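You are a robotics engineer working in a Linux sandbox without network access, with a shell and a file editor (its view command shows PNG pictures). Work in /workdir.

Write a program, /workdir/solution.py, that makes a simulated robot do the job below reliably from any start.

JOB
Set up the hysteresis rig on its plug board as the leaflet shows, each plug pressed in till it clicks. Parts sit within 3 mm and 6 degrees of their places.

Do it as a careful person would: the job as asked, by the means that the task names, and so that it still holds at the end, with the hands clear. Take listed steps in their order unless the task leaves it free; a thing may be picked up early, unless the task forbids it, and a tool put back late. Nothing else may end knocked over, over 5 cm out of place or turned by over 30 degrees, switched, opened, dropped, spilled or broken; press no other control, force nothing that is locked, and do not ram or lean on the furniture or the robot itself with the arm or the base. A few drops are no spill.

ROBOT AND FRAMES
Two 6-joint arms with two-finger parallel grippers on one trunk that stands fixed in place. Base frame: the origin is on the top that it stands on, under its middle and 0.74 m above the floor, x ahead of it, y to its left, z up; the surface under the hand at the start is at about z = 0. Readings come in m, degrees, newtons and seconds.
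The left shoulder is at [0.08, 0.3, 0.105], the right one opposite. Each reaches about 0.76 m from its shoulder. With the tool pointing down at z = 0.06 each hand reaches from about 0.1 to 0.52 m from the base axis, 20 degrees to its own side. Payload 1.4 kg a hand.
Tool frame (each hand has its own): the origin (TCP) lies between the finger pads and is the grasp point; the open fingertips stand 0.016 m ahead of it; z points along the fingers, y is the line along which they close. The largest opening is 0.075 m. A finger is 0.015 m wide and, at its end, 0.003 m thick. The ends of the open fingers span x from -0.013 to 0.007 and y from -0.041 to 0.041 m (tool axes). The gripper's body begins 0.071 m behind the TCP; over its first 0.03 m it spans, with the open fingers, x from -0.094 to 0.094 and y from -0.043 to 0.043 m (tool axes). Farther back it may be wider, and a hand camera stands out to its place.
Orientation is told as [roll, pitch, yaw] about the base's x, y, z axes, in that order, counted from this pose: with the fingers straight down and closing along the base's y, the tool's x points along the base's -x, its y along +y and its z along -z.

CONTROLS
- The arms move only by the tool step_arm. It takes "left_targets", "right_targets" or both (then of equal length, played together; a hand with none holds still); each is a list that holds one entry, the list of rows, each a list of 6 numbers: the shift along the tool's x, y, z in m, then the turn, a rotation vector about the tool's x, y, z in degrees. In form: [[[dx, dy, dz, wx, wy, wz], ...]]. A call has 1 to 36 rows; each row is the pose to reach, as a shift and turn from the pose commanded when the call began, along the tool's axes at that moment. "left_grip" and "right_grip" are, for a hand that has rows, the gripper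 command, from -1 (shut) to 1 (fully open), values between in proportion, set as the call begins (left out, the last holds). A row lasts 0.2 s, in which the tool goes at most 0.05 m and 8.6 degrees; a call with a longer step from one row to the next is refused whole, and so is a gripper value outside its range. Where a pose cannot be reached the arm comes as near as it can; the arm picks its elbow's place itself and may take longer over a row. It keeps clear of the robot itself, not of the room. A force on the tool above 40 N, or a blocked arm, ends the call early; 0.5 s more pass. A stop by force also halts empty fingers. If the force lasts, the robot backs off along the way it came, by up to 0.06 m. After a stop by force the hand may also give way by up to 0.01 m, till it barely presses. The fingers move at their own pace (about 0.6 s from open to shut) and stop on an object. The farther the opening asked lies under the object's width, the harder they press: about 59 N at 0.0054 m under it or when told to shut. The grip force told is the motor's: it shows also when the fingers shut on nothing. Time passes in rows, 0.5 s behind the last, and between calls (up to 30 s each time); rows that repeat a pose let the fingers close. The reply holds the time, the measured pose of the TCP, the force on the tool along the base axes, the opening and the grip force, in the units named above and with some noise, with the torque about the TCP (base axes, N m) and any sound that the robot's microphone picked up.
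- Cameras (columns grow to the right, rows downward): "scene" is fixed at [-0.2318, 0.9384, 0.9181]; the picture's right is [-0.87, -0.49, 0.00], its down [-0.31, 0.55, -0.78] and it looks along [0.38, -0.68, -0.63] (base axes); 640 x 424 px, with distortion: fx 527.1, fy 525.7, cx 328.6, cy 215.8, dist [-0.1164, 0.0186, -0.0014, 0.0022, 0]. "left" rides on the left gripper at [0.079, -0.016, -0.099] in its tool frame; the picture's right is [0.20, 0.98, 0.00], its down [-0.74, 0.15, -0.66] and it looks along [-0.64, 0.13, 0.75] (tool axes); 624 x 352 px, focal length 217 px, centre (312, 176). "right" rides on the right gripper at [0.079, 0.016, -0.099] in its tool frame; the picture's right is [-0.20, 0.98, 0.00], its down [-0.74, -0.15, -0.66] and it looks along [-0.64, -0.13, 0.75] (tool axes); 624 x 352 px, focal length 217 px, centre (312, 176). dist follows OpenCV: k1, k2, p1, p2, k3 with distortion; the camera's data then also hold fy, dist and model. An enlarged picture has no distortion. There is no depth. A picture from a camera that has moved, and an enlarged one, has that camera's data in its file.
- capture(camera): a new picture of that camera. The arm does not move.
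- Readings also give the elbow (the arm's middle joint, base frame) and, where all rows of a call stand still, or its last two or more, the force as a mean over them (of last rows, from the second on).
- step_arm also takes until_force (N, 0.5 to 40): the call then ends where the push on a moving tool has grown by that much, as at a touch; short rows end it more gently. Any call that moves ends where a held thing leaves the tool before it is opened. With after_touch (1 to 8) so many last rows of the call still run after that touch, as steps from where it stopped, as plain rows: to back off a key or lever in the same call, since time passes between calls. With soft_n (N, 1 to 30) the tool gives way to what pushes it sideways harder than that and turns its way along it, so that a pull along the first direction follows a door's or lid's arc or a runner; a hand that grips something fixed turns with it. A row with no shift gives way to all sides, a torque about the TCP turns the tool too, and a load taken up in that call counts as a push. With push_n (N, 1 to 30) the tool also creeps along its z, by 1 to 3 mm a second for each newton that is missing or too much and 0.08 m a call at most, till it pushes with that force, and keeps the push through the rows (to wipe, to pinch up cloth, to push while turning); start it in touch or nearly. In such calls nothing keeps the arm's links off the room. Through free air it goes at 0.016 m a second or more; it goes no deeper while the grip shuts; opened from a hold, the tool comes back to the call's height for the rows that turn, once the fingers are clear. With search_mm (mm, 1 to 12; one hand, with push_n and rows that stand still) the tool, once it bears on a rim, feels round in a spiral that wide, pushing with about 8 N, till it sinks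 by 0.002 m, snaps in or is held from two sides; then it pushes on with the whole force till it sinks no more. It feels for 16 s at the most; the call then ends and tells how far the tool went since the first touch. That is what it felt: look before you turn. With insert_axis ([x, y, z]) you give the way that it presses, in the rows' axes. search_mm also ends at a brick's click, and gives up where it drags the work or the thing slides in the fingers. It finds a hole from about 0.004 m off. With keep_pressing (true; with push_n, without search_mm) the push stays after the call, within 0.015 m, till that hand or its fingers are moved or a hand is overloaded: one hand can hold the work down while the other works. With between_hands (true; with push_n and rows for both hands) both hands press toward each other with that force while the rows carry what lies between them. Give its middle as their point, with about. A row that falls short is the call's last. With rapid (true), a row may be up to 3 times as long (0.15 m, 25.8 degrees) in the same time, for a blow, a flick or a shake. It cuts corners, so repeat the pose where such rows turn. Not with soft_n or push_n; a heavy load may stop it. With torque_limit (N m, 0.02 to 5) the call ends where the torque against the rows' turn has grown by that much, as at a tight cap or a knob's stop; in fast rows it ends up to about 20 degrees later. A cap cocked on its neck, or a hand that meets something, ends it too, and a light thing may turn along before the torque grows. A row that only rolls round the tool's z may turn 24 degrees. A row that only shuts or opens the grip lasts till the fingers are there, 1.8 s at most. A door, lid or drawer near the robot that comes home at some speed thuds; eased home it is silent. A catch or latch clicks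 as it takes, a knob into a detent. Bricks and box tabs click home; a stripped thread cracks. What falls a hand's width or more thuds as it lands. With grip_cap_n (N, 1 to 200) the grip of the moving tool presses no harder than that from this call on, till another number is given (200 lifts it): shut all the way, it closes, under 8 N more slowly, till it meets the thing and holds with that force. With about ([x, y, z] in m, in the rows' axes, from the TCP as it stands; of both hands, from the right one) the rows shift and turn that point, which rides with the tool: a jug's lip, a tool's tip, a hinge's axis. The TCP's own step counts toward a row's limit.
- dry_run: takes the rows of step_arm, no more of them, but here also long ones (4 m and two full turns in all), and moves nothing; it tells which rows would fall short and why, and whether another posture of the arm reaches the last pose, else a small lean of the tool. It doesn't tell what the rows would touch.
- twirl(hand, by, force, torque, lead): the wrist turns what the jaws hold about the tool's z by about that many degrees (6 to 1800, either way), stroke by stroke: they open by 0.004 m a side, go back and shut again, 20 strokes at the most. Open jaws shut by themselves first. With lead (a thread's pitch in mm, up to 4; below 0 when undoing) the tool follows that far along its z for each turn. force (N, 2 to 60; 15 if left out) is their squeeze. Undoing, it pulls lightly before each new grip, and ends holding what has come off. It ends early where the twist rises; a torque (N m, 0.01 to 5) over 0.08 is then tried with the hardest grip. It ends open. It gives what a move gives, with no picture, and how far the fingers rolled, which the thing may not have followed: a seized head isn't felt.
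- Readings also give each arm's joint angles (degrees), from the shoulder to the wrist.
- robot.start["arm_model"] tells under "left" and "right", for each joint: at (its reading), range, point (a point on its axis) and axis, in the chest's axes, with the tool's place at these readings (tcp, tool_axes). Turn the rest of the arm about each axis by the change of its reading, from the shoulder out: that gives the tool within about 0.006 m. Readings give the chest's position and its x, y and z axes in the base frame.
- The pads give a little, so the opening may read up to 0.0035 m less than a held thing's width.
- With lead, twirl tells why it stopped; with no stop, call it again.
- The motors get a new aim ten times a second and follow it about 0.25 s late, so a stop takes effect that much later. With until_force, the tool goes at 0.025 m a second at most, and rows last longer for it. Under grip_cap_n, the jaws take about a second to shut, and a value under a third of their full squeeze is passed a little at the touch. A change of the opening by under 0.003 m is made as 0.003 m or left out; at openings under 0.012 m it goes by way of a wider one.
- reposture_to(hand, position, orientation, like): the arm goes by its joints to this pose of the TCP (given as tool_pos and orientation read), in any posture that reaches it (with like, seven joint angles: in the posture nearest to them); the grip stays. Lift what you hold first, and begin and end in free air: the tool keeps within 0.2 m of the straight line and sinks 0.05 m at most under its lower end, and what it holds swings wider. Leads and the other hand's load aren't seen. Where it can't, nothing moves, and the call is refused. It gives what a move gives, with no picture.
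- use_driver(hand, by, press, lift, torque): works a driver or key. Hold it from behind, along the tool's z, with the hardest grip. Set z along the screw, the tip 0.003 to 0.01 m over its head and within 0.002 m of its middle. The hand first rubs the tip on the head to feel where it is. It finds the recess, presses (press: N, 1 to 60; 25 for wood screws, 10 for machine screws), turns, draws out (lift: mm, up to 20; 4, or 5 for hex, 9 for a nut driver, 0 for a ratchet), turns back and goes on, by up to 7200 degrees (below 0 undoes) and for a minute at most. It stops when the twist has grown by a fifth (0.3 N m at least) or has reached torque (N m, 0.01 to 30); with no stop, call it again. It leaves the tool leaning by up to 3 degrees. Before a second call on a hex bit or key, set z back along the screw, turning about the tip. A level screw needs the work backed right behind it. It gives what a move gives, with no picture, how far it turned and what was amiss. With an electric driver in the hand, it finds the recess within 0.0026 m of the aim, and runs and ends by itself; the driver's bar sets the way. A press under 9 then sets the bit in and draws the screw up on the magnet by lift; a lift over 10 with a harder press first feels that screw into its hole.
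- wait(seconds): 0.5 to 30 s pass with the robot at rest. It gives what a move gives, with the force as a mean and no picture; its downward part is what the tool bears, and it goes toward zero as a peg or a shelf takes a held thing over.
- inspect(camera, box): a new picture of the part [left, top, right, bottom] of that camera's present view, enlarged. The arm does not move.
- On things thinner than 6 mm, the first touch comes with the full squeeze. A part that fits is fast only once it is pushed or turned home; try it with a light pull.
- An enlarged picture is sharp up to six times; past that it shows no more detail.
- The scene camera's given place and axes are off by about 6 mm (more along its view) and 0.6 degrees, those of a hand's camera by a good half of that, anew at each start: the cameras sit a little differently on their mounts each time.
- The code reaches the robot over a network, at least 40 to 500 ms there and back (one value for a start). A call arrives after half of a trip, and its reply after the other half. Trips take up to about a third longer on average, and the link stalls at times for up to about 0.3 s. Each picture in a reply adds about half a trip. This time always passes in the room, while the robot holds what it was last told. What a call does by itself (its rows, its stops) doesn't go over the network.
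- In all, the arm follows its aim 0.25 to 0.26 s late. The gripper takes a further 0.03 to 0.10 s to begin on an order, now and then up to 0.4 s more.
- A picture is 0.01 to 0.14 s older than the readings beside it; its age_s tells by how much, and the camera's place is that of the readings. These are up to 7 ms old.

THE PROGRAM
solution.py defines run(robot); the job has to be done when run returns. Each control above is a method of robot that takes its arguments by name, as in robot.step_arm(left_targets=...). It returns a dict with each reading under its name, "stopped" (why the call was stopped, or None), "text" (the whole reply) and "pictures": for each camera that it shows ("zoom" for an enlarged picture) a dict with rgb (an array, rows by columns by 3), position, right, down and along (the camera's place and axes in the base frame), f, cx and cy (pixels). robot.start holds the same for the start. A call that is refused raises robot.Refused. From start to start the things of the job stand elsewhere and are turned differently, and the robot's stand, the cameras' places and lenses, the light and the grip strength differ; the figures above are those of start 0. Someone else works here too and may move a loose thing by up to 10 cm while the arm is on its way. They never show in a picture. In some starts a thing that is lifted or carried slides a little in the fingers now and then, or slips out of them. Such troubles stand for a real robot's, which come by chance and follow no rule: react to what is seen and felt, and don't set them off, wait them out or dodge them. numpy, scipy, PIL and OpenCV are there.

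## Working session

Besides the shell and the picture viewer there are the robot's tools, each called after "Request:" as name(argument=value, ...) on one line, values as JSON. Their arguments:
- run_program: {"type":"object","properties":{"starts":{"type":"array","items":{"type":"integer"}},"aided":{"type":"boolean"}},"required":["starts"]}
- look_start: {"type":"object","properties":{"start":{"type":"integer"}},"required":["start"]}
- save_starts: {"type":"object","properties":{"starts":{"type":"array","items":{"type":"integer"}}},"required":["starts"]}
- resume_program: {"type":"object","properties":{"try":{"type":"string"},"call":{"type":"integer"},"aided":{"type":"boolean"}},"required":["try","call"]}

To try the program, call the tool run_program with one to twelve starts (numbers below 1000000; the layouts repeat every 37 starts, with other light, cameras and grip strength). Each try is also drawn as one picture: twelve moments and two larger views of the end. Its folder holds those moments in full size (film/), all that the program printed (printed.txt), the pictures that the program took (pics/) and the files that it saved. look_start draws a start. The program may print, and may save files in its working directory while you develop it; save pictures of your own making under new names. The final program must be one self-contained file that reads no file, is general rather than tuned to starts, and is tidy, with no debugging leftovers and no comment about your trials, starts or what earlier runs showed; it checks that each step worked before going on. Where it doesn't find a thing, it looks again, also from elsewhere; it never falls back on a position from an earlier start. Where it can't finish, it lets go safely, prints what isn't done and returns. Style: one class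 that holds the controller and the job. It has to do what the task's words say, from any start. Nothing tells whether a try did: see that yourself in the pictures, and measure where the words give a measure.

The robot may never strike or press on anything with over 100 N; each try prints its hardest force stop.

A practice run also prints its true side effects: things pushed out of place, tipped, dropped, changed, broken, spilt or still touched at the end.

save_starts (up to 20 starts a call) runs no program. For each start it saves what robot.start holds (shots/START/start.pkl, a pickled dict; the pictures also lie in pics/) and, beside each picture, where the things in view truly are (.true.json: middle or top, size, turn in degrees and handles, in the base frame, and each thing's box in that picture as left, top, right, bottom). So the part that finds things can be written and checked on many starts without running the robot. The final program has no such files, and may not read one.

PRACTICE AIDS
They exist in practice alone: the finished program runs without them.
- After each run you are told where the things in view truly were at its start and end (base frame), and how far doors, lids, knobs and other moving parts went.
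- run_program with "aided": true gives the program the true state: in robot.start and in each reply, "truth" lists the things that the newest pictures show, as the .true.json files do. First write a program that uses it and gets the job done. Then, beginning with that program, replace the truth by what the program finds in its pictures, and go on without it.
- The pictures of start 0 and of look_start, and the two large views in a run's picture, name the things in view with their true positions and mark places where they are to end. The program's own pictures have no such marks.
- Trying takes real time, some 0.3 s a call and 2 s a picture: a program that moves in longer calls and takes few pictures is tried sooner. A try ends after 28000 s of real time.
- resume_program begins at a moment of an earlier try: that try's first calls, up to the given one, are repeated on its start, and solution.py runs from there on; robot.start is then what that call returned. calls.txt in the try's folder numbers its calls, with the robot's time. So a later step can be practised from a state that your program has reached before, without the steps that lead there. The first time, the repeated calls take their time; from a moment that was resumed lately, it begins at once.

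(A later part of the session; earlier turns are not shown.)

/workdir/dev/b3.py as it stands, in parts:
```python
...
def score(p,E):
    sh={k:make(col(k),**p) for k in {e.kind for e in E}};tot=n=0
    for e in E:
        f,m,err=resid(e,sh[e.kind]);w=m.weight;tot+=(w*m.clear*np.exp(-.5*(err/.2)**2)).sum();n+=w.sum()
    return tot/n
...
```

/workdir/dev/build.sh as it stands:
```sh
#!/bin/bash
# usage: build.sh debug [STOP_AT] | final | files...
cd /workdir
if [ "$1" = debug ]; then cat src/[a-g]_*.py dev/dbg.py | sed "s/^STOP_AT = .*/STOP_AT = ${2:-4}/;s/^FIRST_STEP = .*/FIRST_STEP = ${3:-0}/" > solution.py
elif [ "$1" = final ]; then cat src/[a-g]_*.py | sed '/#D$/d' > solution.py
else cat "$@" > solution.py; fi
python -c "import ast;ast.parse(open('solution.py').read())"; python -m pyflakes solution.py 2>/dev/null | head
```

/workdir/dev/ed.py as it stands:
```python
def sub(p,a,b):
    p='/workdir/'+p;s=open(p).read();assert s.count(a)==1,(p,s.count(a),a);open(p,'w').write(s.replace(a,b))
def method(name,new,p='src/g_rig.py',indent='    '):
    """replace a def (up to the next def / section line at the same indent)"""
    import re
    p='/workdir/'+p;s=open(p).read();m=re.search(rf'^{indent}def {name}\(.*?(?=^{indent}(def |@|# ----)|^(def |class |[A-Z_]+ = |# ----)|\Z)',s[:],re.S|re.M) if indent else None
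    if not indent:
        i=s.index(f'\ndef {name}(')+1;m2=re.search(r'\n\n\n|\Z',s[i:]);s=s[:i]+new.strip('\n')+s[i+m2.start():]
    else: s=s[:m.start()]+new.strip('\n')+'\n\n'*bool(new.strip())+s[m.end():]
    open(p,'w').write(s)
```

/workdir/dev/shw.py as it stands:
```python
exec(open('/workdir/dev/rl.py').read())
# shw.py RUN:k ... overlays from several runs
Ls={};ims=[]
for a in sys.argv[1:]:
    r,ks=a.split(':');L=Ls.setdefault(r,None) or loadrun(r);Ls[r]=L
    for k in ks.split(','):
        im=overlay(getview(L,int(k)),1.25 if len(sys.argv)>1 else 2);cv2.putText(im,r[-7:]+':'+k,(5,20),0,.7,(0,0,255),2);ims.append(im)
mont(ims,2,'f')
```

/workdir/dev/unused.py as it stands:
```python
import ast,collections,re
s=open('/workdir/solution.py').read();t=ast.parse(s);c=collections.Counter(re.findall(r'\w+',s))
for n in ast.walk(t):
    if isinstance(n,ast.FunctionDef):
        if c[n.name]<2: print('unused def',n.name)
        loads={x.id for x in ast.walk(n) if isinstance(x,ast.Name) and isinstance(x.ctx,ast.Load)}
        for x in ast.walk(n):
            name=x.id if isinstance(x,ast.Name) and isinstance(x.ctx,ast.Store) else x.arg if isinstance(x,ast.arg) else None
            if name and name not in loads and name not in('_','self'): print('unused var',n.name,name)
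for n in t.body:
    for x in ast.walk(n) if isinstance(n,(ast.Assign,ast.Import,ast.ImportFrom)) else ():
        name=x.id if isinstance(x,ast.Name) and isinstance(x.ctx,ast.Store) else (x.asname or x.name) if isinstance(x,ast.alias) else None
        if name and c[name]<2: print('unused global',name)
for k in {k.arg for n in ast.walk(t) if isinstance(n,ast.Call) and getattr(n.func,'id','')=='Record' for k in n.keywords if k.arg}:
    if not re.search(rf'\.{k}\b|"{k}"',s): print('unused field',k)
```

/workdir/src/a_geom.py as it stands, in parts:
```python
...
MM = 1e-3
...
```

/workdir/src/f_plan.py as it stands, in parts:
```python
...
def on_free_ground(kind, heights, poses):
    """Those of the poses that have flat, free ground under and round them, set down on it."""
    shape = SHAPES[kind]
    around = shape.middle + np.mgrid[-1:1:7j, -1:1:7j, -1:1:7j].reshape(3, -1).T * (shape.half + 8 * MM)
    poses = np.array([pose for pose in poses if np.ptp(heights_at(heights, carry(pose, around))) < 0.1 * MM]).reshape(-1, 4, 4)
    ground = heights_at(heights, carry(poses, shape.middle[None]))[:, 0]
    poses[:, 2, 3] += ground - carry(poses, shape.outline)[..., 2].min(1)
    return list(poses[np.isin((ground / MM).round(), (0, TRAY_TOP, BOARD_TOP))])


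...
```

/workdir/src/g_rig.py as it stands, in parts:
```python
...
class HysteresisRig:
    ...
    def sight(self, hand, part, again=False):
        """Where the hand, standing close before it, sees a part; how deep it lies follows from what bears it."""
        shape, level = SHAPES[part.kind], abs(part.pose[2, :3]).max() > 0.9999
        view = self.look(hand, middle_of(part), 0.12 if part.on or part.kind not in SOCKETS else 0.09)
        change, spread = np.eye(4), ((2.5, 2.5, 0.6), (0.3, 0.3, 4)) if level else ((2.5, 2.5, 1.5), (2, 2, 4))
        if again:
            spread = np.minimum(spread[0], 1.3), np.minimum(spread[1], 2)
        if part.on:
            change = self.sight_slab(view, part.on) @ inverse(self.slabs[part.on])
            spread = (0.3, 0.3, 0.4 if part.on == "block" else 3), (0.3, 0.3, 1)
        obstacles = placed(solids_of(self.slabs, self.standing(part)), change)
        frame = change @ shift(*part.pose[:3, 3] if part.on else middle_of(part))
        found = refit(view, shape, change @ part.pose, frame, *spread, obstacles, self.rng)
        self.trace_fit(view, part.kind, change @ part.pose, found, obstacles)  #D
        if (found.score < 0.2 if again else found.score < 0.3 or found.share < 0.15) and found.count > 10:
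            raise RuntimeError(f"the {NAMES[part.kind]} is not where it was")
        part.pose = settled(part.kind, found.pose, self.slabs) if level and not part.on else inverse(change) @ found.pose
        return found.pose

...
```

```bash
cd /workdir; cat src/d_calib.py src/e_find.py
```

```text
# ---------------------------------------------------------------- where the hands truly are

STAND_SPREAD = np.r_[5 * MM, 5 * MM, 5 * MM, 1.5 * DEG, 1.5 * DEG, 0.5 * DEG]
OFFSET_SPREAD = 2.0
SAG, SAG_SPREAD = np.array([0, 0.05, 0.06, 0.22, 0.9, 0]), np.array([0, 0.04, 0.05, 0.2, 0.5, 0])
MOUNT_SPREAD = np.r_[4 * MM, 4 * MM, 5 * MM, 0.35 * DEG, 0.35 * DEG, 0.35 * DEG]
ERROR_COUNT = 42


def arm_errors(errors, hand):
    """The stand's pose, the joints' offsets and sag, and the camera's shift, from errors counted in their spreads."""
    own = errors[6 + 18 * HANDS.index(hand):]
    return Record(hand=hand, stand=pose_of(errors[:6] * STAND_SPREAD), offset=own[:6] * OFFSET_SPREAD,
                  sag=SAG + own[6:12] * SAG_SPREAD, mount=pose_of(own[12:18] * MOUNT_SPREAD))


def true_links(arm, joints):
    """Where the links and the tool truly are at these joint readings."""
    return [arm.stand @ link for link in link_poses(arm.hand, joints + arm.offset + arm.sag * gravity_torques(arm.hand, joints))]


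def true_tool(arm, joints):
    return true_links(arm, joints)[-1]


def joints_for(arm, tool):
    """The joint readings at which the tool truly has this pose."""
    joints = backward(arm.hand, inverse(arm.stand) @ tool) - arm.offset
    return joints - arm.sag * gravity_torques(arm.hand, joints)


def calibrate(errors, slabs, sightings, mounts):
    """The errors and the slabs' places that best explain the sightings of the slabs."""
    names = list(slabs)
    groups = []
    for hand, name in itertools.product(HANDS, names):
        own = [s for s in sightings if (s.hand, s.name) == (hand, name)]
        if own:
            groups.append((hand, name, *(np.array([getattr(s, key) for s in own]) for key in ("joints", "seen", "root"))))

    def places(x):
        return {name: slabs[name] @ shift(*step[:2] * 0.1) @ turn(2, step[2] * 20)
                for name, step in zip(names, x[ERROR_COUNT:].reshape(-1, 3))}

    def misses(x):
        arms, place, result = {hand: arm_errors(x, hand) for hand in HANDS}, places(x), []
        for hand, name, joints, seen, root in groups:
            miss = inverse(place[name]) @ true_tool(arms[hand], joints) @ mounts[hand] @ arms[hand].mount @ seen
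            twist = np.c_[miss[:, :3, 3], (miss - miss.swapaxes(1, 2))[:, (2, 0, 1), (1, 2, 0)] / 2]
            result.append((root @ twist[..., None])[..., 0])
        return np.concatenate(result)

    x = np.r_[errors, np.zeros(3 * len(names))]
    for bound in (300, 30, 10, 5, 4, 4):
        miss = misses(x)
        weight = np.repeat(1 / (1 + (miss ** 2).sum(1) / bound ** 2), 6)
        jacobian = np.stack([(misses(x + step) - miss).ravel() * 1e3 for step in np.eye(len(x)) * 1e-3], 1)
        x = x - np.linalg.solve((jacobian.T * weight) @ jacobian + np.eye(len(x)), jacobian.T @ (weight * miss.ravel()) + x)
    return x[:ERROR_COUNT], places(x), np.linalg.norm(misses(x), axis=1)


# ---------------------------------------------------------------- finding things

CELL = 0.004
SURE, DOUBTFUL = 0.47, 0.2
PART_COUNTS = {"core": 1, "yoke": 1, "red": 1, "blue": 1, "orange": 1, "yellow": 1, "green": 1, "white": 1, "link": 5}
LEVELS = (0.009, 0.02, 0.032, 0.044)
FLOOR_PLAN = np.moveaxis(np.mgrid[0.06:0.62:CELL, -0.66:0.66:CELL], 0, -1)
CRADLE = cuboid(-55, 55, CRADLE_Y - 20, CRADLE_Y + 20, 0, 50)  # Its dark walls are easily taken for a plug.
UPRIGHTS = np.array([np.eye(4), turn(1, 180), turn(1, 90), turn(1, -90), turn(0, 90), turn(0, -90)])


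def tally(views, points, solids=(), paper=()):
    """How much the views see of each colour at each point; white that may be the paper behind it is kept apart."""
    counts = np.zeros((len(points), len(LABEL)), np.float32)
    for view in views:
        eye = view.pose[:3, 3]
        pixels, depth = project(view, carry(inverse(view.pose), points))
        label = labels_at(view, pixels)
        seen = np.flatnonzero((label != LABEL["unseen"]) & (depth > 0.05) & (depth < 0.7))
        seen = seen[~hidden(eye, points[seen], solids)]
        white = seen[label[seen] == LABEL["white"]]
        label[white[hidden(eye, 3 * points[white] - 2 * eye, paper, 4 * MM)]] = LABEL["paper"]
        counts[seen, label[seen]] += np.minimum(view.f / depth[seen] / 1200, 1)
    return counts


def slab_guesses(views, name, planes, yaws):
    """The likeliest places of a flat, plain rectangle whose top lies in one of the planes, best first."""
    cell, half, top = 0.007, SHAPES[name].half[:2], SHAPES[name].solids[0].corners[:, 2].max()
    grid = np.moveaxis(np.mgrid[-0.75:0.75:cell, -0.75:0.75:cell, 0:1], 0, -1)[:, :, 0]
    patch = np.moveaxis(np.mgrid[-40:41, -40:41, 0:1], 0, -1)[:, :, 0] * cell
    guesses = []
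    for plane in planes:
        counts = tally(views, carry(plane, grid.reshape(-1, 3)))
        evidence = (counts[:, SHAPES[name].colours[0]] - counts[:, LABEL["table"]]) / (counts.sum(1) + 0.2)
        for yaw in yaws:
            beyond = (abs(carry(turn(2, -yaw), patch)[..., :2]) - half).max(2)
            template = np.where(beyond < 0, 1.0, -1.5 * (beyond < 0.028)) / (beyond < 0).sum()
            score = cv2.filter2D(evidence.reshape(grid.shape[:2]), -1, template, borderType=cv2.BORDER_CONSTANT)
            if name == "leaflet":
                score[:, abs(grid[0, :, 1]) > 0.01] = -9
            for i, j in np.argwhere((score == cv2.dilate(score, np.ones((15, 15)))) & (score > 0.2)):
                guesses.append((score[i, j], plane @ shift(*grid[i, j]) @ turn(2, yaw) @ shift(z=-top)))
    kept = []
    for _, pose in sorted(guesses, key=lambda guess: -guess[0]):
        if pose[0, 3] < (0.75 if name == "leaflet" else 0.5) and all(apart(pose, other)[0] > 0.12 for other in kept):
            kept.append(pose)
    return kept


def solids_of(slabs, parts):
    return ([solid for name, pose in slabs.items() for solid in placed(SHAPES[name].solids, pose)]
            + [solid for part in parts for solid in placed(SHAPES[part.kind].solids, part.pose)])


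def colour_map(views, slabs, parts):
    """For every cell of the table at a few heights: the share of the views that see each colour, and how little is seen."""
    paper = placed(SHAPES["board"].solids[:1], slabs["board"]) + placed(SHAPES["leaflet"].solids, slabs["leaflet"])
    points = np.concatenate([np.c_[FLOOR_PLAN.reshape(-1, 2), np.full(FLOOR_PLAN.size // 2, z)] for z in LEVELS])
    counts = tally(views, points, solids_of(slabs, parts), paper)
    total = counts.sum(1, keepdims=True) + 0.25
    shares = counts / total
    shares[:, LABEL["white"]] = counts[:, LABEL["white"]] / (total[:, 0] - 0.8 * counts[:, LABEL["paper"]])
    x, _, z = carry(inverse(slabs["leaflet"]), points).T
    free = ((abs(x) > 0.23) | (z > -0.015)) & (clearance(points, FIXTURES) > 0)
    unseen = (free & (clearance(points, solids_of(slabs, parts)) > 0)) / total[:, 0].astype(float) ** 2
    return Record(points=points, shares=shares * free[:, None], unseen=unseen / unseen.sum())


def spots(colours, kind, taken):
    """The places where the colours suggest a part of this kind, likeliest first."""
    share = colours.shares[:, SHAPES[kind].colours[0]].copy()
    likely = np.flatnonzero(share > 0.2)
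    if len(likely):
        share[likely[clearance(colours.points[likely], taken) < 4 * MM]] = 0
    share = share.reshape(len(LEVELS), *FLOOR_PLAN.shape[:2])
    size = SHAPES[kind].half.max() / CELL
    plan = np.minimum(share.max(0) / 0.8, 1) ** 3
    inner, outer = cv2.GaussianBlur(plan, (0, 0), 0.55 * size), cv2.GaussianBlur(plan, (0, 0), 1.6 * size)
    score = inner - 1.3 * outer
    found = []
    for i, j in np.argwhere((score == cv2.dilate(score, np.ones((7, 7)))) & (score > 0.04)):
        column = share[:, max(i - 3, 0):i + 4, max(j - 3, 0):j + 4].sum((1, 2)) ** 4
        found.append((score[i, j], np.r_[FLOOR_PLAN[i, j], column @ LEVELS / (column.sum() + 1e-9)]))
    return [spot for _, spot in sorted(found, key=lambda entry: -entry[0])]


def best_views(views, point, solids, count):
    """The sharpest views of a point, each from another side."""
    ranked = []
    for view in views:
        pixel, depth = project(view, carry(inverse(view.pose), point[None]))
        if (0.06 < depth[0] < 0.7 and in_picture(view, pixel, 0.012 * view.f / depth[0])[0]
                and labels_at(view, pixel)[0] != LABEL["unseen"]
                and not hidden(view.pose[:3, 3], point[None], solids, 0, 0.012)[0]):
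            ranked.append((view.f / depth[0], view))
    chosen = []
    for _, view in sorted(ranked, key=lambda entry: -entry[0]):
        if all(np.linalg.norm(view.pose[:3, 3] - other.pose[:3, 3]) > 0.01 for other in chosen):
            chosen.append(view)
    return chosen[:count]


def ground_height(points, slabs):
    """The height of what lies under each point; the slabs' sides are taken as steep slopes."""
    height = np.zeros(points.shape[:-1])
    for name, top in (("tray", TRAY_TOP), ("block", BLOCK_TOP), ("board", BOARD_TOP)):
        inside = (SHAPES[name].half[:2] - abs(carry(inverse(slabs[name]), points)[..., :2])).min(-1)
        height = np.maximum(height, np.minimum(2 * (inside - 1.5 * MM), top * MM))
    return height


def plug_seats(slabs):
    """The poses of plugs pressed into the block's sockets and into the board's, each with the slab's name."""
    return [(name, slabs[name] @ shift(x * MM, y * MM, top * MM))
            for name, top, sockets in (("block", BLOCK_TOP, BLOCK_SOCKETS), ("board", BOARD_TOP, sum(SOCKETS.values(), [])))
            for x, y in sockets]


def unsteadiness(shape, pose, solids):
    """By how many millimetres a loose part in this pose would float, cut into something or overhang its support."""
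    points = carry(pose, shape.skin)
    gaps = np.minimum(clearance(points, solids), points[:, 2])
    touching = points[gaps < max(gaps.min(), 0) + 2.5 * MM] - carry(pose, shape.middle[None])
    overhanging = -(touching @ turn(2, np.arange(0, 360, 15))[:, :3, 0].T).max(0).min()
    return (max(abs(gaps.min()) - 1.5 * MM, 0) + max(overhanging - 2 * MM, 0)) / MM


def lookalikes(kind, pose):
    """Other poses in which the part fills much the same space."""
    middle = SHAPES[kind].middle
    turns = [turn(0, 180)] + [turn(0, 90), turn(0, -90)] * (kind in SOCKETS)
    if kind == "core":
        turns += [turn(1, 90), turn(1, -90)]
    return [pose @ shift(*middle) @ change @ shift(*-middle) for change in turns]


def recognise(views, kind, spot, slabs, solids, rng, hints=()):
    """The pose near this spot in which a part of this kind explains the pictures best, or None."""
    shape = SHAPES[kind]
    views = [lit_for(view, shape) for view in best_views(views, spot, solids, 6)]
    if len(views) < 2:
        return None
    near = [s for s in solids if clearance(spot[None], [s])[0] < 0.05 or kind not in SOCKETS]
    own = np.isin(np.arange(len(LABEL)), [shape.colours[0], LABEL["unseen"]])
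    on_white = kind == "white" and ground_height(spot[None], slabs)[0] > (BOARD_TOP - 1) * MM
    distances = []
    for view in views:
        size = 2 * round(0.002 * view.f / np.linalg.norm(view.pose[:3, 3] - spot)) + 1
        inside = cv2.morphologyEx(own[view.labels].astype(np.uint8), cv2.MORPH_CLOSE, np.ones((size, size), np.uint8))
        distances.append(np.pad(cv2.distanceTransform(1 - inside, cv2.DIST_L2, 3)[1:-1, 1:-1], 1))

    def mismatch(poses):
        """How badly the part would match the patch of its colour in the pictures: about 0 at best."""
        inner, outer, costs = carry(poses, shape.inner), carry(poses, shape.outer), []
        for view, distance in zip(views, distances):
            beyond = []
            for points in (inner, outer):
                pixels, depth = project(view, carry(inverse(view.pose), points))
                beyond.append(np.clip((sample(distance, pixels) - 1) * depth / view.f / (3 * MM), 0, 1))
            out = beyond[0] > 0.25
            beyond[0][out] = np.where(hidden(view.pose[:3, 3], inner[out], near), 0.25, beyond[0][out])
            costs.append(beyond[0].mean(1) + (0.05 if on_white else 0.6) * np.maximum(0.55 - beyond[1].mean(1), -0.05))
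        return np.mean(np.sort(costs, axis=0)[:max(2, len(views) - 1)], axis=0)

    def scattered(poses, millimetres, yaw, tilt):
        """The poses shaken by about so much, and set down on the ground."""
        change = turn(2, rng.normal(0, yaw, len(poses)))
        for axis in (0, 1):
            change = change @ turn(axis, rng.normal(0, tilt, len(poses)) * (rng.random(len(poses)) < 0.5))
        middles = carry(poses, shape.middle[None])[:, 0]
        poses = change @ poses
        poses[:, :3, 3] += middles + rng.normal(0, millimetres * MM, middles.shape) - carry(poses, shape.middle[None])[:, 0]
        points = carry(poses, shape.outline)
        poses[:, 2, 3] += (ground_height(points, slabs) - points[..., 2]).max(1)
        return poses

    def distinct(poses, count):
        kept, outlines = [], []
        for pose in poses[np.argsort(mismatch(poses))[:400]]:
            outline = carry(pose, shape.outline)
            gaps = (np.linalg.norm(outline[::4, None] - other, axis=2).min(1).max() for other in outlines)
            if len(kept) < count and all(gap > 9 * MM for gap in gaps):
                kept.append(pose)
                outlines.append(outline)
        return np.array(kept)

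    def tried(pose):
        found = fit(views, shape, pose, stiffness(3, 6), (4, 2.5, 1.5, 1), solids, stiffness(0.5, 0.3))
        misfit = mismatch(found.pose[None])[0] + min(unsteadiness(shape, found.pose, solids) / 25, 0.3)
        cradled = kind != "core" and clearance(carry(inverse(slabs["board"]) @ found.pose, shape.middle[None]), [CRADLE])[0] < 0
        found.kind, found.on, found.merit = kind, None, found.score - misfit - 0.25 * cradled
        found.evidence = (found.merit - 0.15) * found.count ** 0.5
        return found

    count = 2400
    tilts = rng.normal(0, np.where(np.arange(count) % 2, 3, 35))
    starts = (shift(*spot) @ turn(2, rng.uniform(0, 360, count)) @ turn(0, tilts) @ turn(2, 90 * rng.integers(0, 2, count))
              @ UPRIGHTS[rng.integers(0, 6, count)] @ shift(*-shape.middle))
    spread = 4 if kind in SOCKETS else 9
    poses = distinct(scattered(starts, spread, 0, 0), 12)
    for size, count in ((1, 8), (0.5, 5)):
        poses = distinct(np.r_[poses, scattered(np.repeat(poses, 60, 0), size * spread * 0.6, size * 12, size * 12)], count)
    best = max(map(tried, [*poses, *hints]), key=lambda trial: trial.evidence)
    others = [best.pose] + lookalikes(kind, best.pose) if best.merit > 0 else []
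    return max([best, *map(tried, others)], key=lambda trial: trial.evidence)


def seated_plug(views, name, seat, solids):
    """The plug that the pictures show in this socket, or None."""
    inside = carry(seat, np.mgrid[-4:5:8, -12:13:6, 16:25:8].reshape(3, -1).T * MM)
    counts = tally(views, inside, solids).sum(0)
    kind = max(SOCKETS, key=lambda kind: counts[SHAPES[kind].colours[0]])
    if counts[SHAPES[kind].colours[0]] < 0.3 * counts.sum():
        return None
    views = best_views(views, inside.mean(0), solids, 6)
    found = fit(views, SHAPES[kind], seat, stiffness(0.4, 0.7), (3, 2, 1), solids, stiffness(0.7, 0.3))
    found.kind, found.on, found.merit = kind, name, found.score + 0.1
    return found if found.score > 0.42 else None


def find_parts(views, colours, slabs, known, former, rng):
    """The parts that the pictures show besides the known ones; they are sought first where they formerly were."""
    def lacking(kind):
        return PART_COUNTS[kind] - sum(thing.kind == kind for thing in known + sure)

    def is_new(thing, others):
        return all(np.linalg.norm(middle_of(thing) - middle_of(other)) > 0.017 for other in known + others)

    def likeliest():
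        """The sure things, and the best of the doubtful ones as far as some are lacking."""
        chosen = list(sure)
        for thing in sorted(doubtful, key=lambda thing: -thing.merit):
            if sum(other.kind == thing.kind for other in known + chosen) < PART_COUNTS[thing.kind] and is_new(thing, chosen):
                chosen.append(thing)
        return chosen

    def solids_for(kind):
        return solids_of(slabs, known + [thing for thing in likeliest() if thing.kind != kind or thing.merit > SURE])

    def seek(kind, spot, hints=()):
        thing = recognise(views, kind, spot, slabs, solids_for(kind), rng, hints) if lacking(kind) > 0 else None
        if thing and thing.merit > DOUBTFUL and is_new(thing, sure):
            (sure if thing.merit > SURE else doubtful).append(thing)

    sure, doubtful = [], []
    for name, seat in plug_seats(slabs):
        if all(apart(seat, thing.pose)[0] > 0.02 for thing in known):
            plug = seated_plug(views, name, seat, solids_of(slabs, known + sure))
            if plug and lacking(plug.kind) > 0:
                sure.append(plug)
    for old in former:
        if is_new(old, sure):
            seek(old.kind, middle_of(old), [old.pose])
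    for attempt, kind in itertools.product(range(3), PART_COUNTS):
        for spot in spots(colours, kind, solids_for(kind))[:lacking(kind) + 3 + attempt] if lacking(kind) > 0 else ():
            seek(kind, spot)
    return likeliest()


def middle_of(thing):
    return carry(thing.pose, SHAPES[thing.kind].middle[None])[0]


def settled(kind, pose, slabs):
    """The pose set level on the ground if it nearly is; a coil counts as upright whichever end is up."""
    shape = SHAPES[kind]
    if kind in COILS and pose[2, 2] < -0.7:
        pose = pose @ turn(0, 180)
    axis = abs(pose[2, :3]).argmax()
    lean = np.cross(pose[2, :3], np.eye(3)[axis] * np.sign(pose[2, axis]))
    righting = pose_of(np.r_[0, 0, 0, -unit(lean) * np.arcsin(np.linalg.norm(lean))])
    level = pose @ shift(*shape.middle) @ righting @ shift(*-shape.middle)
    points = carry(level, shape.outline)
    lowest = points[points[:, 2] < points[:, 2].min() + 2 * MM]
    ground = ground_height(lowest, slabs)
    rise = np.median(ground) - points[:, 2].min()
    if np.linalg.norm(lean) > 0.14 or abs(rise) > 4 * MM or (abs(ground - np.median(ground)) > MM).mean() > 0.2:
        return pose
    return shift(z=rise) @ level
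```

```bash
cd /workdir; export OMP_NUM_THREADS=1; python - <<'E'
exec(open('/workdir/dev/ed.py').read())
sub('src/f_plan.py','''    around = shape.middle + np.mgrid[-1:1:7j, -1:1:7j, -1:1:7j].reshape(3, -1).T * (shape.half + 8 * MM)
''','''    low, high = shape.outline.min(0) - 8 * MM, shape.outline.max(0) + 8 * MM
    around = low + np.mgrid[0:1:7j, 0:1:7j, 0:1:7j].reshape(3, -1).T * (high - low)
''')
sub('src/g_rig.py','''        if (found.score < 0.2 if again else found.score < 0.3 or found.share < 0.15) and found.count > 10:
''','''        discoloured = found.share < 0.15 or found.score + found.share < 0.8
        if found.count > 10 and (found.score < 0.2 or discoloured and not again):
''')
E
for d in runs/04[12]_*/ runs/038_*/; do grep -H " fit " $d/trace.txt | grep -v "held\|board\|block" | awk '{c=substr($7,2); n=substr($6,2); if (n+0>10 && ($5+c<0.9 || c+0<0.15)) print}' | cut -c1-150; done | head -40; cat dev/t21.py | head -50
```

```text
runs/041_start11//trace.txt:554  fit 115  white 0.71 n24 c0.00 [ 0.3  0.1 -1.1 -0.  -0.1  0.3]
runs/041_start17//trace.txt:701  fit 161  red 0.51 n138 c0.38 [ 0.2  0.1 -0.7  0.3 -0.  -0.2]
runs/041_start17//trace.txt:727  fit 166  red 0.42 n137 c0.43 [-0.2  0.8 -0.   0.  -0.1  0.1]
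runs/041_start23//trace.txt:463  fit 143  link 0.00 n71 c0.00 [-0.3 -0.8  0.  -0.  -0.  -0.2]
runs/041_start4//trace.txt:226  fit 67  link 0.13 n82 c0.29 [ 0.7 -2.6 -0.3 -0.5  0.4  4.4]
runs/041_start4//trace.txt:431  fit 136  link 0.63 n34 c0.00 [ 0.1 -1.  -0.4 -0.1  0.3  2.8]
runs/041_start4//trace.txt:825  fit 239  yellow 0.41 n36 c0.36 [-2.4  1.3  2.   0.1 -0.1  1.4]
runs/041_start7//trace.txt:652  fit 129  white 0.40 n24 c0.00 [ 0.1 -0.1  0.1 -0.   0.  -0.5]
runs/041_start7//trace.txt:1026  fit 221  yellow 0.47 n36 c0.29 [-0.3 -0.   1.3  0.2  0.2  0.4]
runs/041_start7//trace.txt:1434  fit 275  red 0.49 n130 c0.35 [ 0.1  0.2 -0.3  0.2  0.3  0.1]
runs/041_start8//trace.txt:977  fit 218  white 0.48 n32 c0.00 [ 0.3  0.1  0.8 -0.   0.1 -0.2]
runs/041_start8//trace.txt:980  fit 219  white 0.49 n32 c0.00 [ 0.  -0.   0.6 -0.   0.  -0.2]
runs/041_start8//trace.txt:1130  fit 243  blue 0.03 n130 c0.08 [-0.9 -0.2 -0.7 -1.3  0.8  1.8]
runs/042_start41//trace.txt:153  fit 60  link 0.10 n82 c0.21 [-1.8 -3.2  0.2 -2.1  1.1  4.6]
runs/042_start41//trace.txt:1044  fit 323  red 0.49 n133 c0.32 [ 0.1 -0.1 -1.3  0.   0.1 -0.1]
runs/042_start45//trace.txt:630  fit 135  white 0.53 n32 c0.07 [-0.6 -0.2 -0.4 -0.1 -0.1  0.1]
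runs/042_start45//trace.txt:633  fit 136  white 0.42 n32 c0.07 [-0.3 -0.2 -0.7  0.1 -0.  -0.1]
runs/042_start45//trace.txt:756  fit 158  red 0.47 n137 c0.43 [-0.1 -0.   0.4 -0.3  0.3  0.1]
runs/042_start45//trace.txt:860  fit 177  core 0.60 n16 c0.00 [ 0.4  0.5  0.  -0.2  0.  -0.1]
runs/042_start51//trace.txt:833  fit 217  white 0.40 n66 c0.43 [ 0.  -0.3 -0.5 -0.1  0.   0. ]
runs/042_start51//trace.txt:837  fit 218  white 0.47 n32 c0.07 [ 0.3  1.  -0.6  0.  -0.   1.2]
runs/042_start51//trace.txt:1159  fit 270  red 0.44 n153 c0.21 [ 0.5  0.4  0.   0.2 -0.4 -0.1]
runs/042_start51//trace.txt:1269  fit 289  core 0.40 n24 c0.00 [-0.2  0.5 -0.  -0.5  0.   0.2]
runs/042_start58//trace.txt:387  fit 102  link 0.37 n49 c0.36 [ 0.2 -0.6  1.   0.1  0.1 -2.4]
runs/042_start58//trace.txt:831  fit 219  red 0.48 n130 c0.35 [ 0.2 -0.1  0.4  0.1 -0.   0. ]
runs/042_start60//trace.txt:417  fit 107  yellow 0.54 n17 c0.25 [-0.2  0.4 -0.5 -0.  -0.   0. ]
runs/042_start61//trace.txt:438  fit 117  white 0.32 n57 c0.57 [ 0.2 -0.9  0.3  0.1 -0.1 -0.4]
runs/042_start61//trace.txt:441  fit 118  white 0.45 n32 c0.14 [ 0.  -0.1 -0.   0.   0.   0.9]
runs/038_start16//trace.txt:940  fit 202  red 0.42 n137 c0.38 [-0.   0.9  0.3  0.3  0.  -0.6]
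runs/038_start17//trace.txt:542  fit 130  orange 0.23 n11 c0.62 [-0.4 -1.7  0.5  0.1 -0.   0.6]
runs/038_start19//trace.txt:1544  fit 282  core 0.62 n14 c0.00 [ 0.4  0.3  0.  -0.2  0.1 -0.1]
runs/038_start21//trace.txt:860  fit 271  red 0.57 n133 c0.32 [0.3 0.  0.1 0.1 0.1 0.1]
runs/038_start24//trace.txt:481  fit 124  white 0.33 n76 c0.07 [ 0.8 -0.9  0.2  0.1 -0.1 -0.3]
runs/038_start24//trace.txt:484  fit 125  white 0.43 n32 c0.00 [ 0.2  0.5 -0.2  0.   0.   0.8]
runs/038_start24//trace.txt:605  fit 147  yellow 0.47 n32 c0.36 [ 1.2  0.3 -0.6  0.1  0.1  0.2]
exec(open('/workdir/dev/off.py').read())
# drop a part at random and see whether there is a plan
kind=sys.argv[1];rng=np.random.default_rng(int(sys.argv[2]));runs=['035_start0','035_start1','035_start3','037_start9','037_start10','037_start13','037_start15','037_start18','037_start8','034_start2','034_start6']
for it in range(int(sys.argv[3])):
    run=runs[it%len(runs)];c=first_snap(run,kind)
    if c is None: continue
    r=loadsnap(run,c);r.shunned=[];r.stations={};part=next(p for p in r.loose_parts() if p.kind==kind);goal=next(g for g in r.goals() if g.kind==kind and not g.part)
    a,b=middle_of(part),(r.slabs['board']@goal.pose)[:3,3];h=r.heights(part);sh=SHAPES[kind]
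    while True:
        up=rng.choice([1,2,3,4,5] if kind in SOCKETS else [0,1,4,5] if kind in('core','yoke') else [0,2,3,4,5])
        pose=turn(2,rng.uniform(0,360))@UPRIGHTS[up]@shift(*-sh.middle);pose[:2,3]+=(a+rng.random()*(b-a))[:2]+rng.normal(0,.03,2)
        pts=carry(pose,sh.skin);cells=((pts[:,:2]-MAP_LOW)/MM).astype(int);g=np.maximum(h,r.cloth)[cells[:,0],cells[:,1]]
        if np.ptp(g)<1e-4 and g[0]<.027: pose[2,3]+=g[0]-pts[:,2].min();break
    part.pose,part.on=pose,None;t=time.time();near=clearance(carry(pose,sh.skin)[carry(pose,sh.skin)[:,2]>g[0]+.006],solids_of({},r.standing(part))).min()
    try: p=r.best_plan([goal]);res=f'{p.cost:.1f} {p.hand[0]}'
    except RuntimeError as e: res='NONE'
    print(run[-7:],kind,'up',up,(middle_of(part)*1000).round().astype(int),f'near {min(near,.03)*1000:.0f}',res,f'{time.time()-t:.0f}s',flush=True)
```

```bash
cd /workdir; for d in runs/03[4-8]_*/ runs/04[0-2]_*/; do grep -B1 "TROUBLE the .* is not where" $d/trace.txt 2>/dev/null | grep " fit " | sed "s|^|$(basename $d) |" | cut -c1-130; done
```

```text
034_start1 106  fit 56  block 0.65 n19 c1.00 [ 0.2 -0.4  0.1  0.  -0.   0.2]
034_start6 557  fit 131  yellow 0.00 n0 c0.40 [ 0.  0.  0. -0.  0. -0.]
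035_start4 167  fit 63  link 0.14 n82 c0.21 [ 1.7 -2.4  1.   1.7  1.1  4.5]
035_start4 733  fit 239  yellow 0.54 n16 c0.00 [ 0.1  0.1 -0.5 -0.  -0.  -0.1]
035_start4 840  fit 296  yellow 0.53 n16 c0.00 [-0.  -0.1 -0.4 -0.  -0.   0. ]
035_start7 359  fit 92  block 0.39 n68 c1.00 [ 0.4 -1.9 -0.1 -0.2  0.  -0.2]
035_start7 649  fit 176  white 0.60 n26 c0.00 [-0.9 -0.5  0.1 -0.1  0.  -0.9]
037_start15 516  fit 115  yellow 0.00 n75 c0.00 [-0.1 -0.   0.  -0.  -0.  -0.1]
037_start9 518  fit 111  yellow 0.03 n73 c0.00 [ 0.1  1.2 -0.  -0.   0.   3. ]
038_start17 542  fit 130  orange 0.23 n11 c0.62 [-0.4 -1.7  0.5  0.1 -0.   0.6]
041_start23 463  fit 143  link 0.00 n71 c0.00 [-0.3 -0.8  0.  -0.  -0.  -0.2]
041_start4 226  fit 67  link 0.13 n82 c0.29 [ 0.7 -2.6 -0.3 -0.5  0.4  4.4]
041_start4 431  fit 136  link 0.63 n34 c0.00 [ 0.1 -1.  -0.4 -0.1  0.3  2.8]
041_start8 1130  fit 243  blue 0.03 n130 c0.08 [-0.9 -0.2 -0.7 -1.3  0.8  1.8]
042_start41 153  fit 60  link 0.10 n82 c0.21 [-1.8 -3.2  0.2 -2.1  1.1  4.6]
042_start41 492  fit 161  white 0.25 n65 c1.00 [ 0.3 -0.5 -0.1  0.   0.1 -0. ]
```

```bash
cd /workdir; export OMP_NUM_THREADS=1; python - <<'E'
exec(open('/workdir/dev/ed.py').read())
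sub('src/g_rig.py','''        discoloured = found.share < 0.15 or found.score + found.share < 0.8
        if found.count > 10 and (found.score < 0.2 or discoloured and not again):
''','''        if found.count > 10 and found.score < (0.2 if again or found.share > 0.6 else 0.3):
''')
E
awk '$1>=425 && $1<=433' runs/041_start4/trace.txt | cut -c1-200 | head; python dev/shw.py 041_start4:136; bash dev/build.sh debug 6 0; sed -i "s/    try: p=r.best_plan(\[goal\]);res=f'{p.cost:.1f} {p.hand\[0\]}'/    try: p=r.best_plan([goal]);res=f'{p.cost:.1f} {p.hand[0]}' if p else 'NONE'/" dev/t21.py; timeout 500 python dev/t21.py yellow 3 14
```

```text
431   move r 14  [-1.9  0.6 -1.5  0.3  0.5 -0.6] F [ 3.  -1.5  0.6] w42.0  
431   pict 136 r [-1.   0.5 -1.1  0.2  0.4 -0.6]
431  fit 136  link 0.63 n34 c0.00 [ 0.1 -1.  -0.4 -0.1  0.3  2.8]
431 TROUBLE the link plug is not where it was
431 SNAP 246 survey
_start0 yellow up 1 [437  36  40] near 30 11.3 l 9s
_start1 yellow up 4 [ 333 -374   38] near 30 6.4 r 4s
_start3 yellow up 4 [322  63  44] near 30 6.1 l 4s
_start9 yellow up 3 [187 -98   9] near 30 11.7 l 19s
start10 yellow up 4 [ 344 -142   44] near 30 13.3 r 14s
start13 yellow up 5 [280 -81  44] near 4 12.1 r 16s
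start15 yellow up 4 [274  30  44] near 8 11.4 l 15s
start18 yellow up 3 [350 185  35] near 29 10.4 r 20s
_start8 yellow up 3 [200 -81   9] near 30 11.6 l 18s
_start2 yellow up 2 [ 228 -216   29] near 30 10.3 r 9s
_start6 yellow up 2 [ 220 -124    9] near 16 10.6 l 19s
_start0 yellow up 2 [ 291 -212   29] near 11 10.3 l 14s
_start1 yellow up 4 [ 270 -240   18] near 30 3.9 l 0s
_start3 yellow up 2 [308  32  35] near 15 10.0 l 21s
```

View /workdir/viz/f.png

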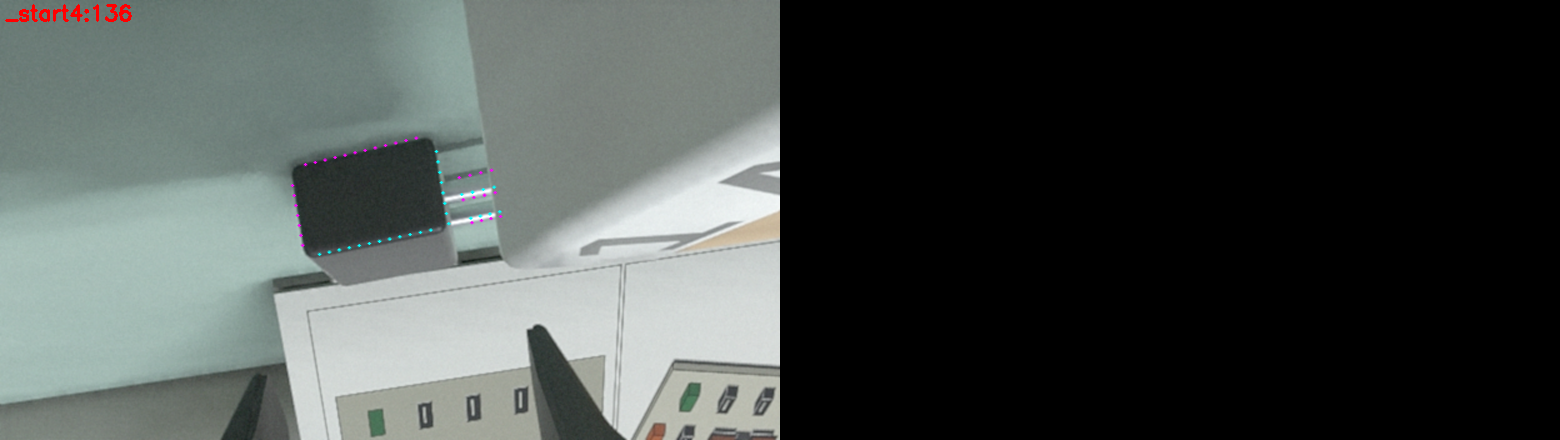

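```bash
cd /workdir; export OMP_NUM_THREADS=1; bash dev/build.sh final; python dev/unused.py; python -c "import ast;ast.parse(open('solution.py').read());print('ok')"; grep -c "#D\|trace" solution.py; wc -l solution.py; cp -r src old/src_043; cp solution.py old/solution_043.py
```

```text
unused def run
unused def __init__
ok
1
2100 solution.py
```

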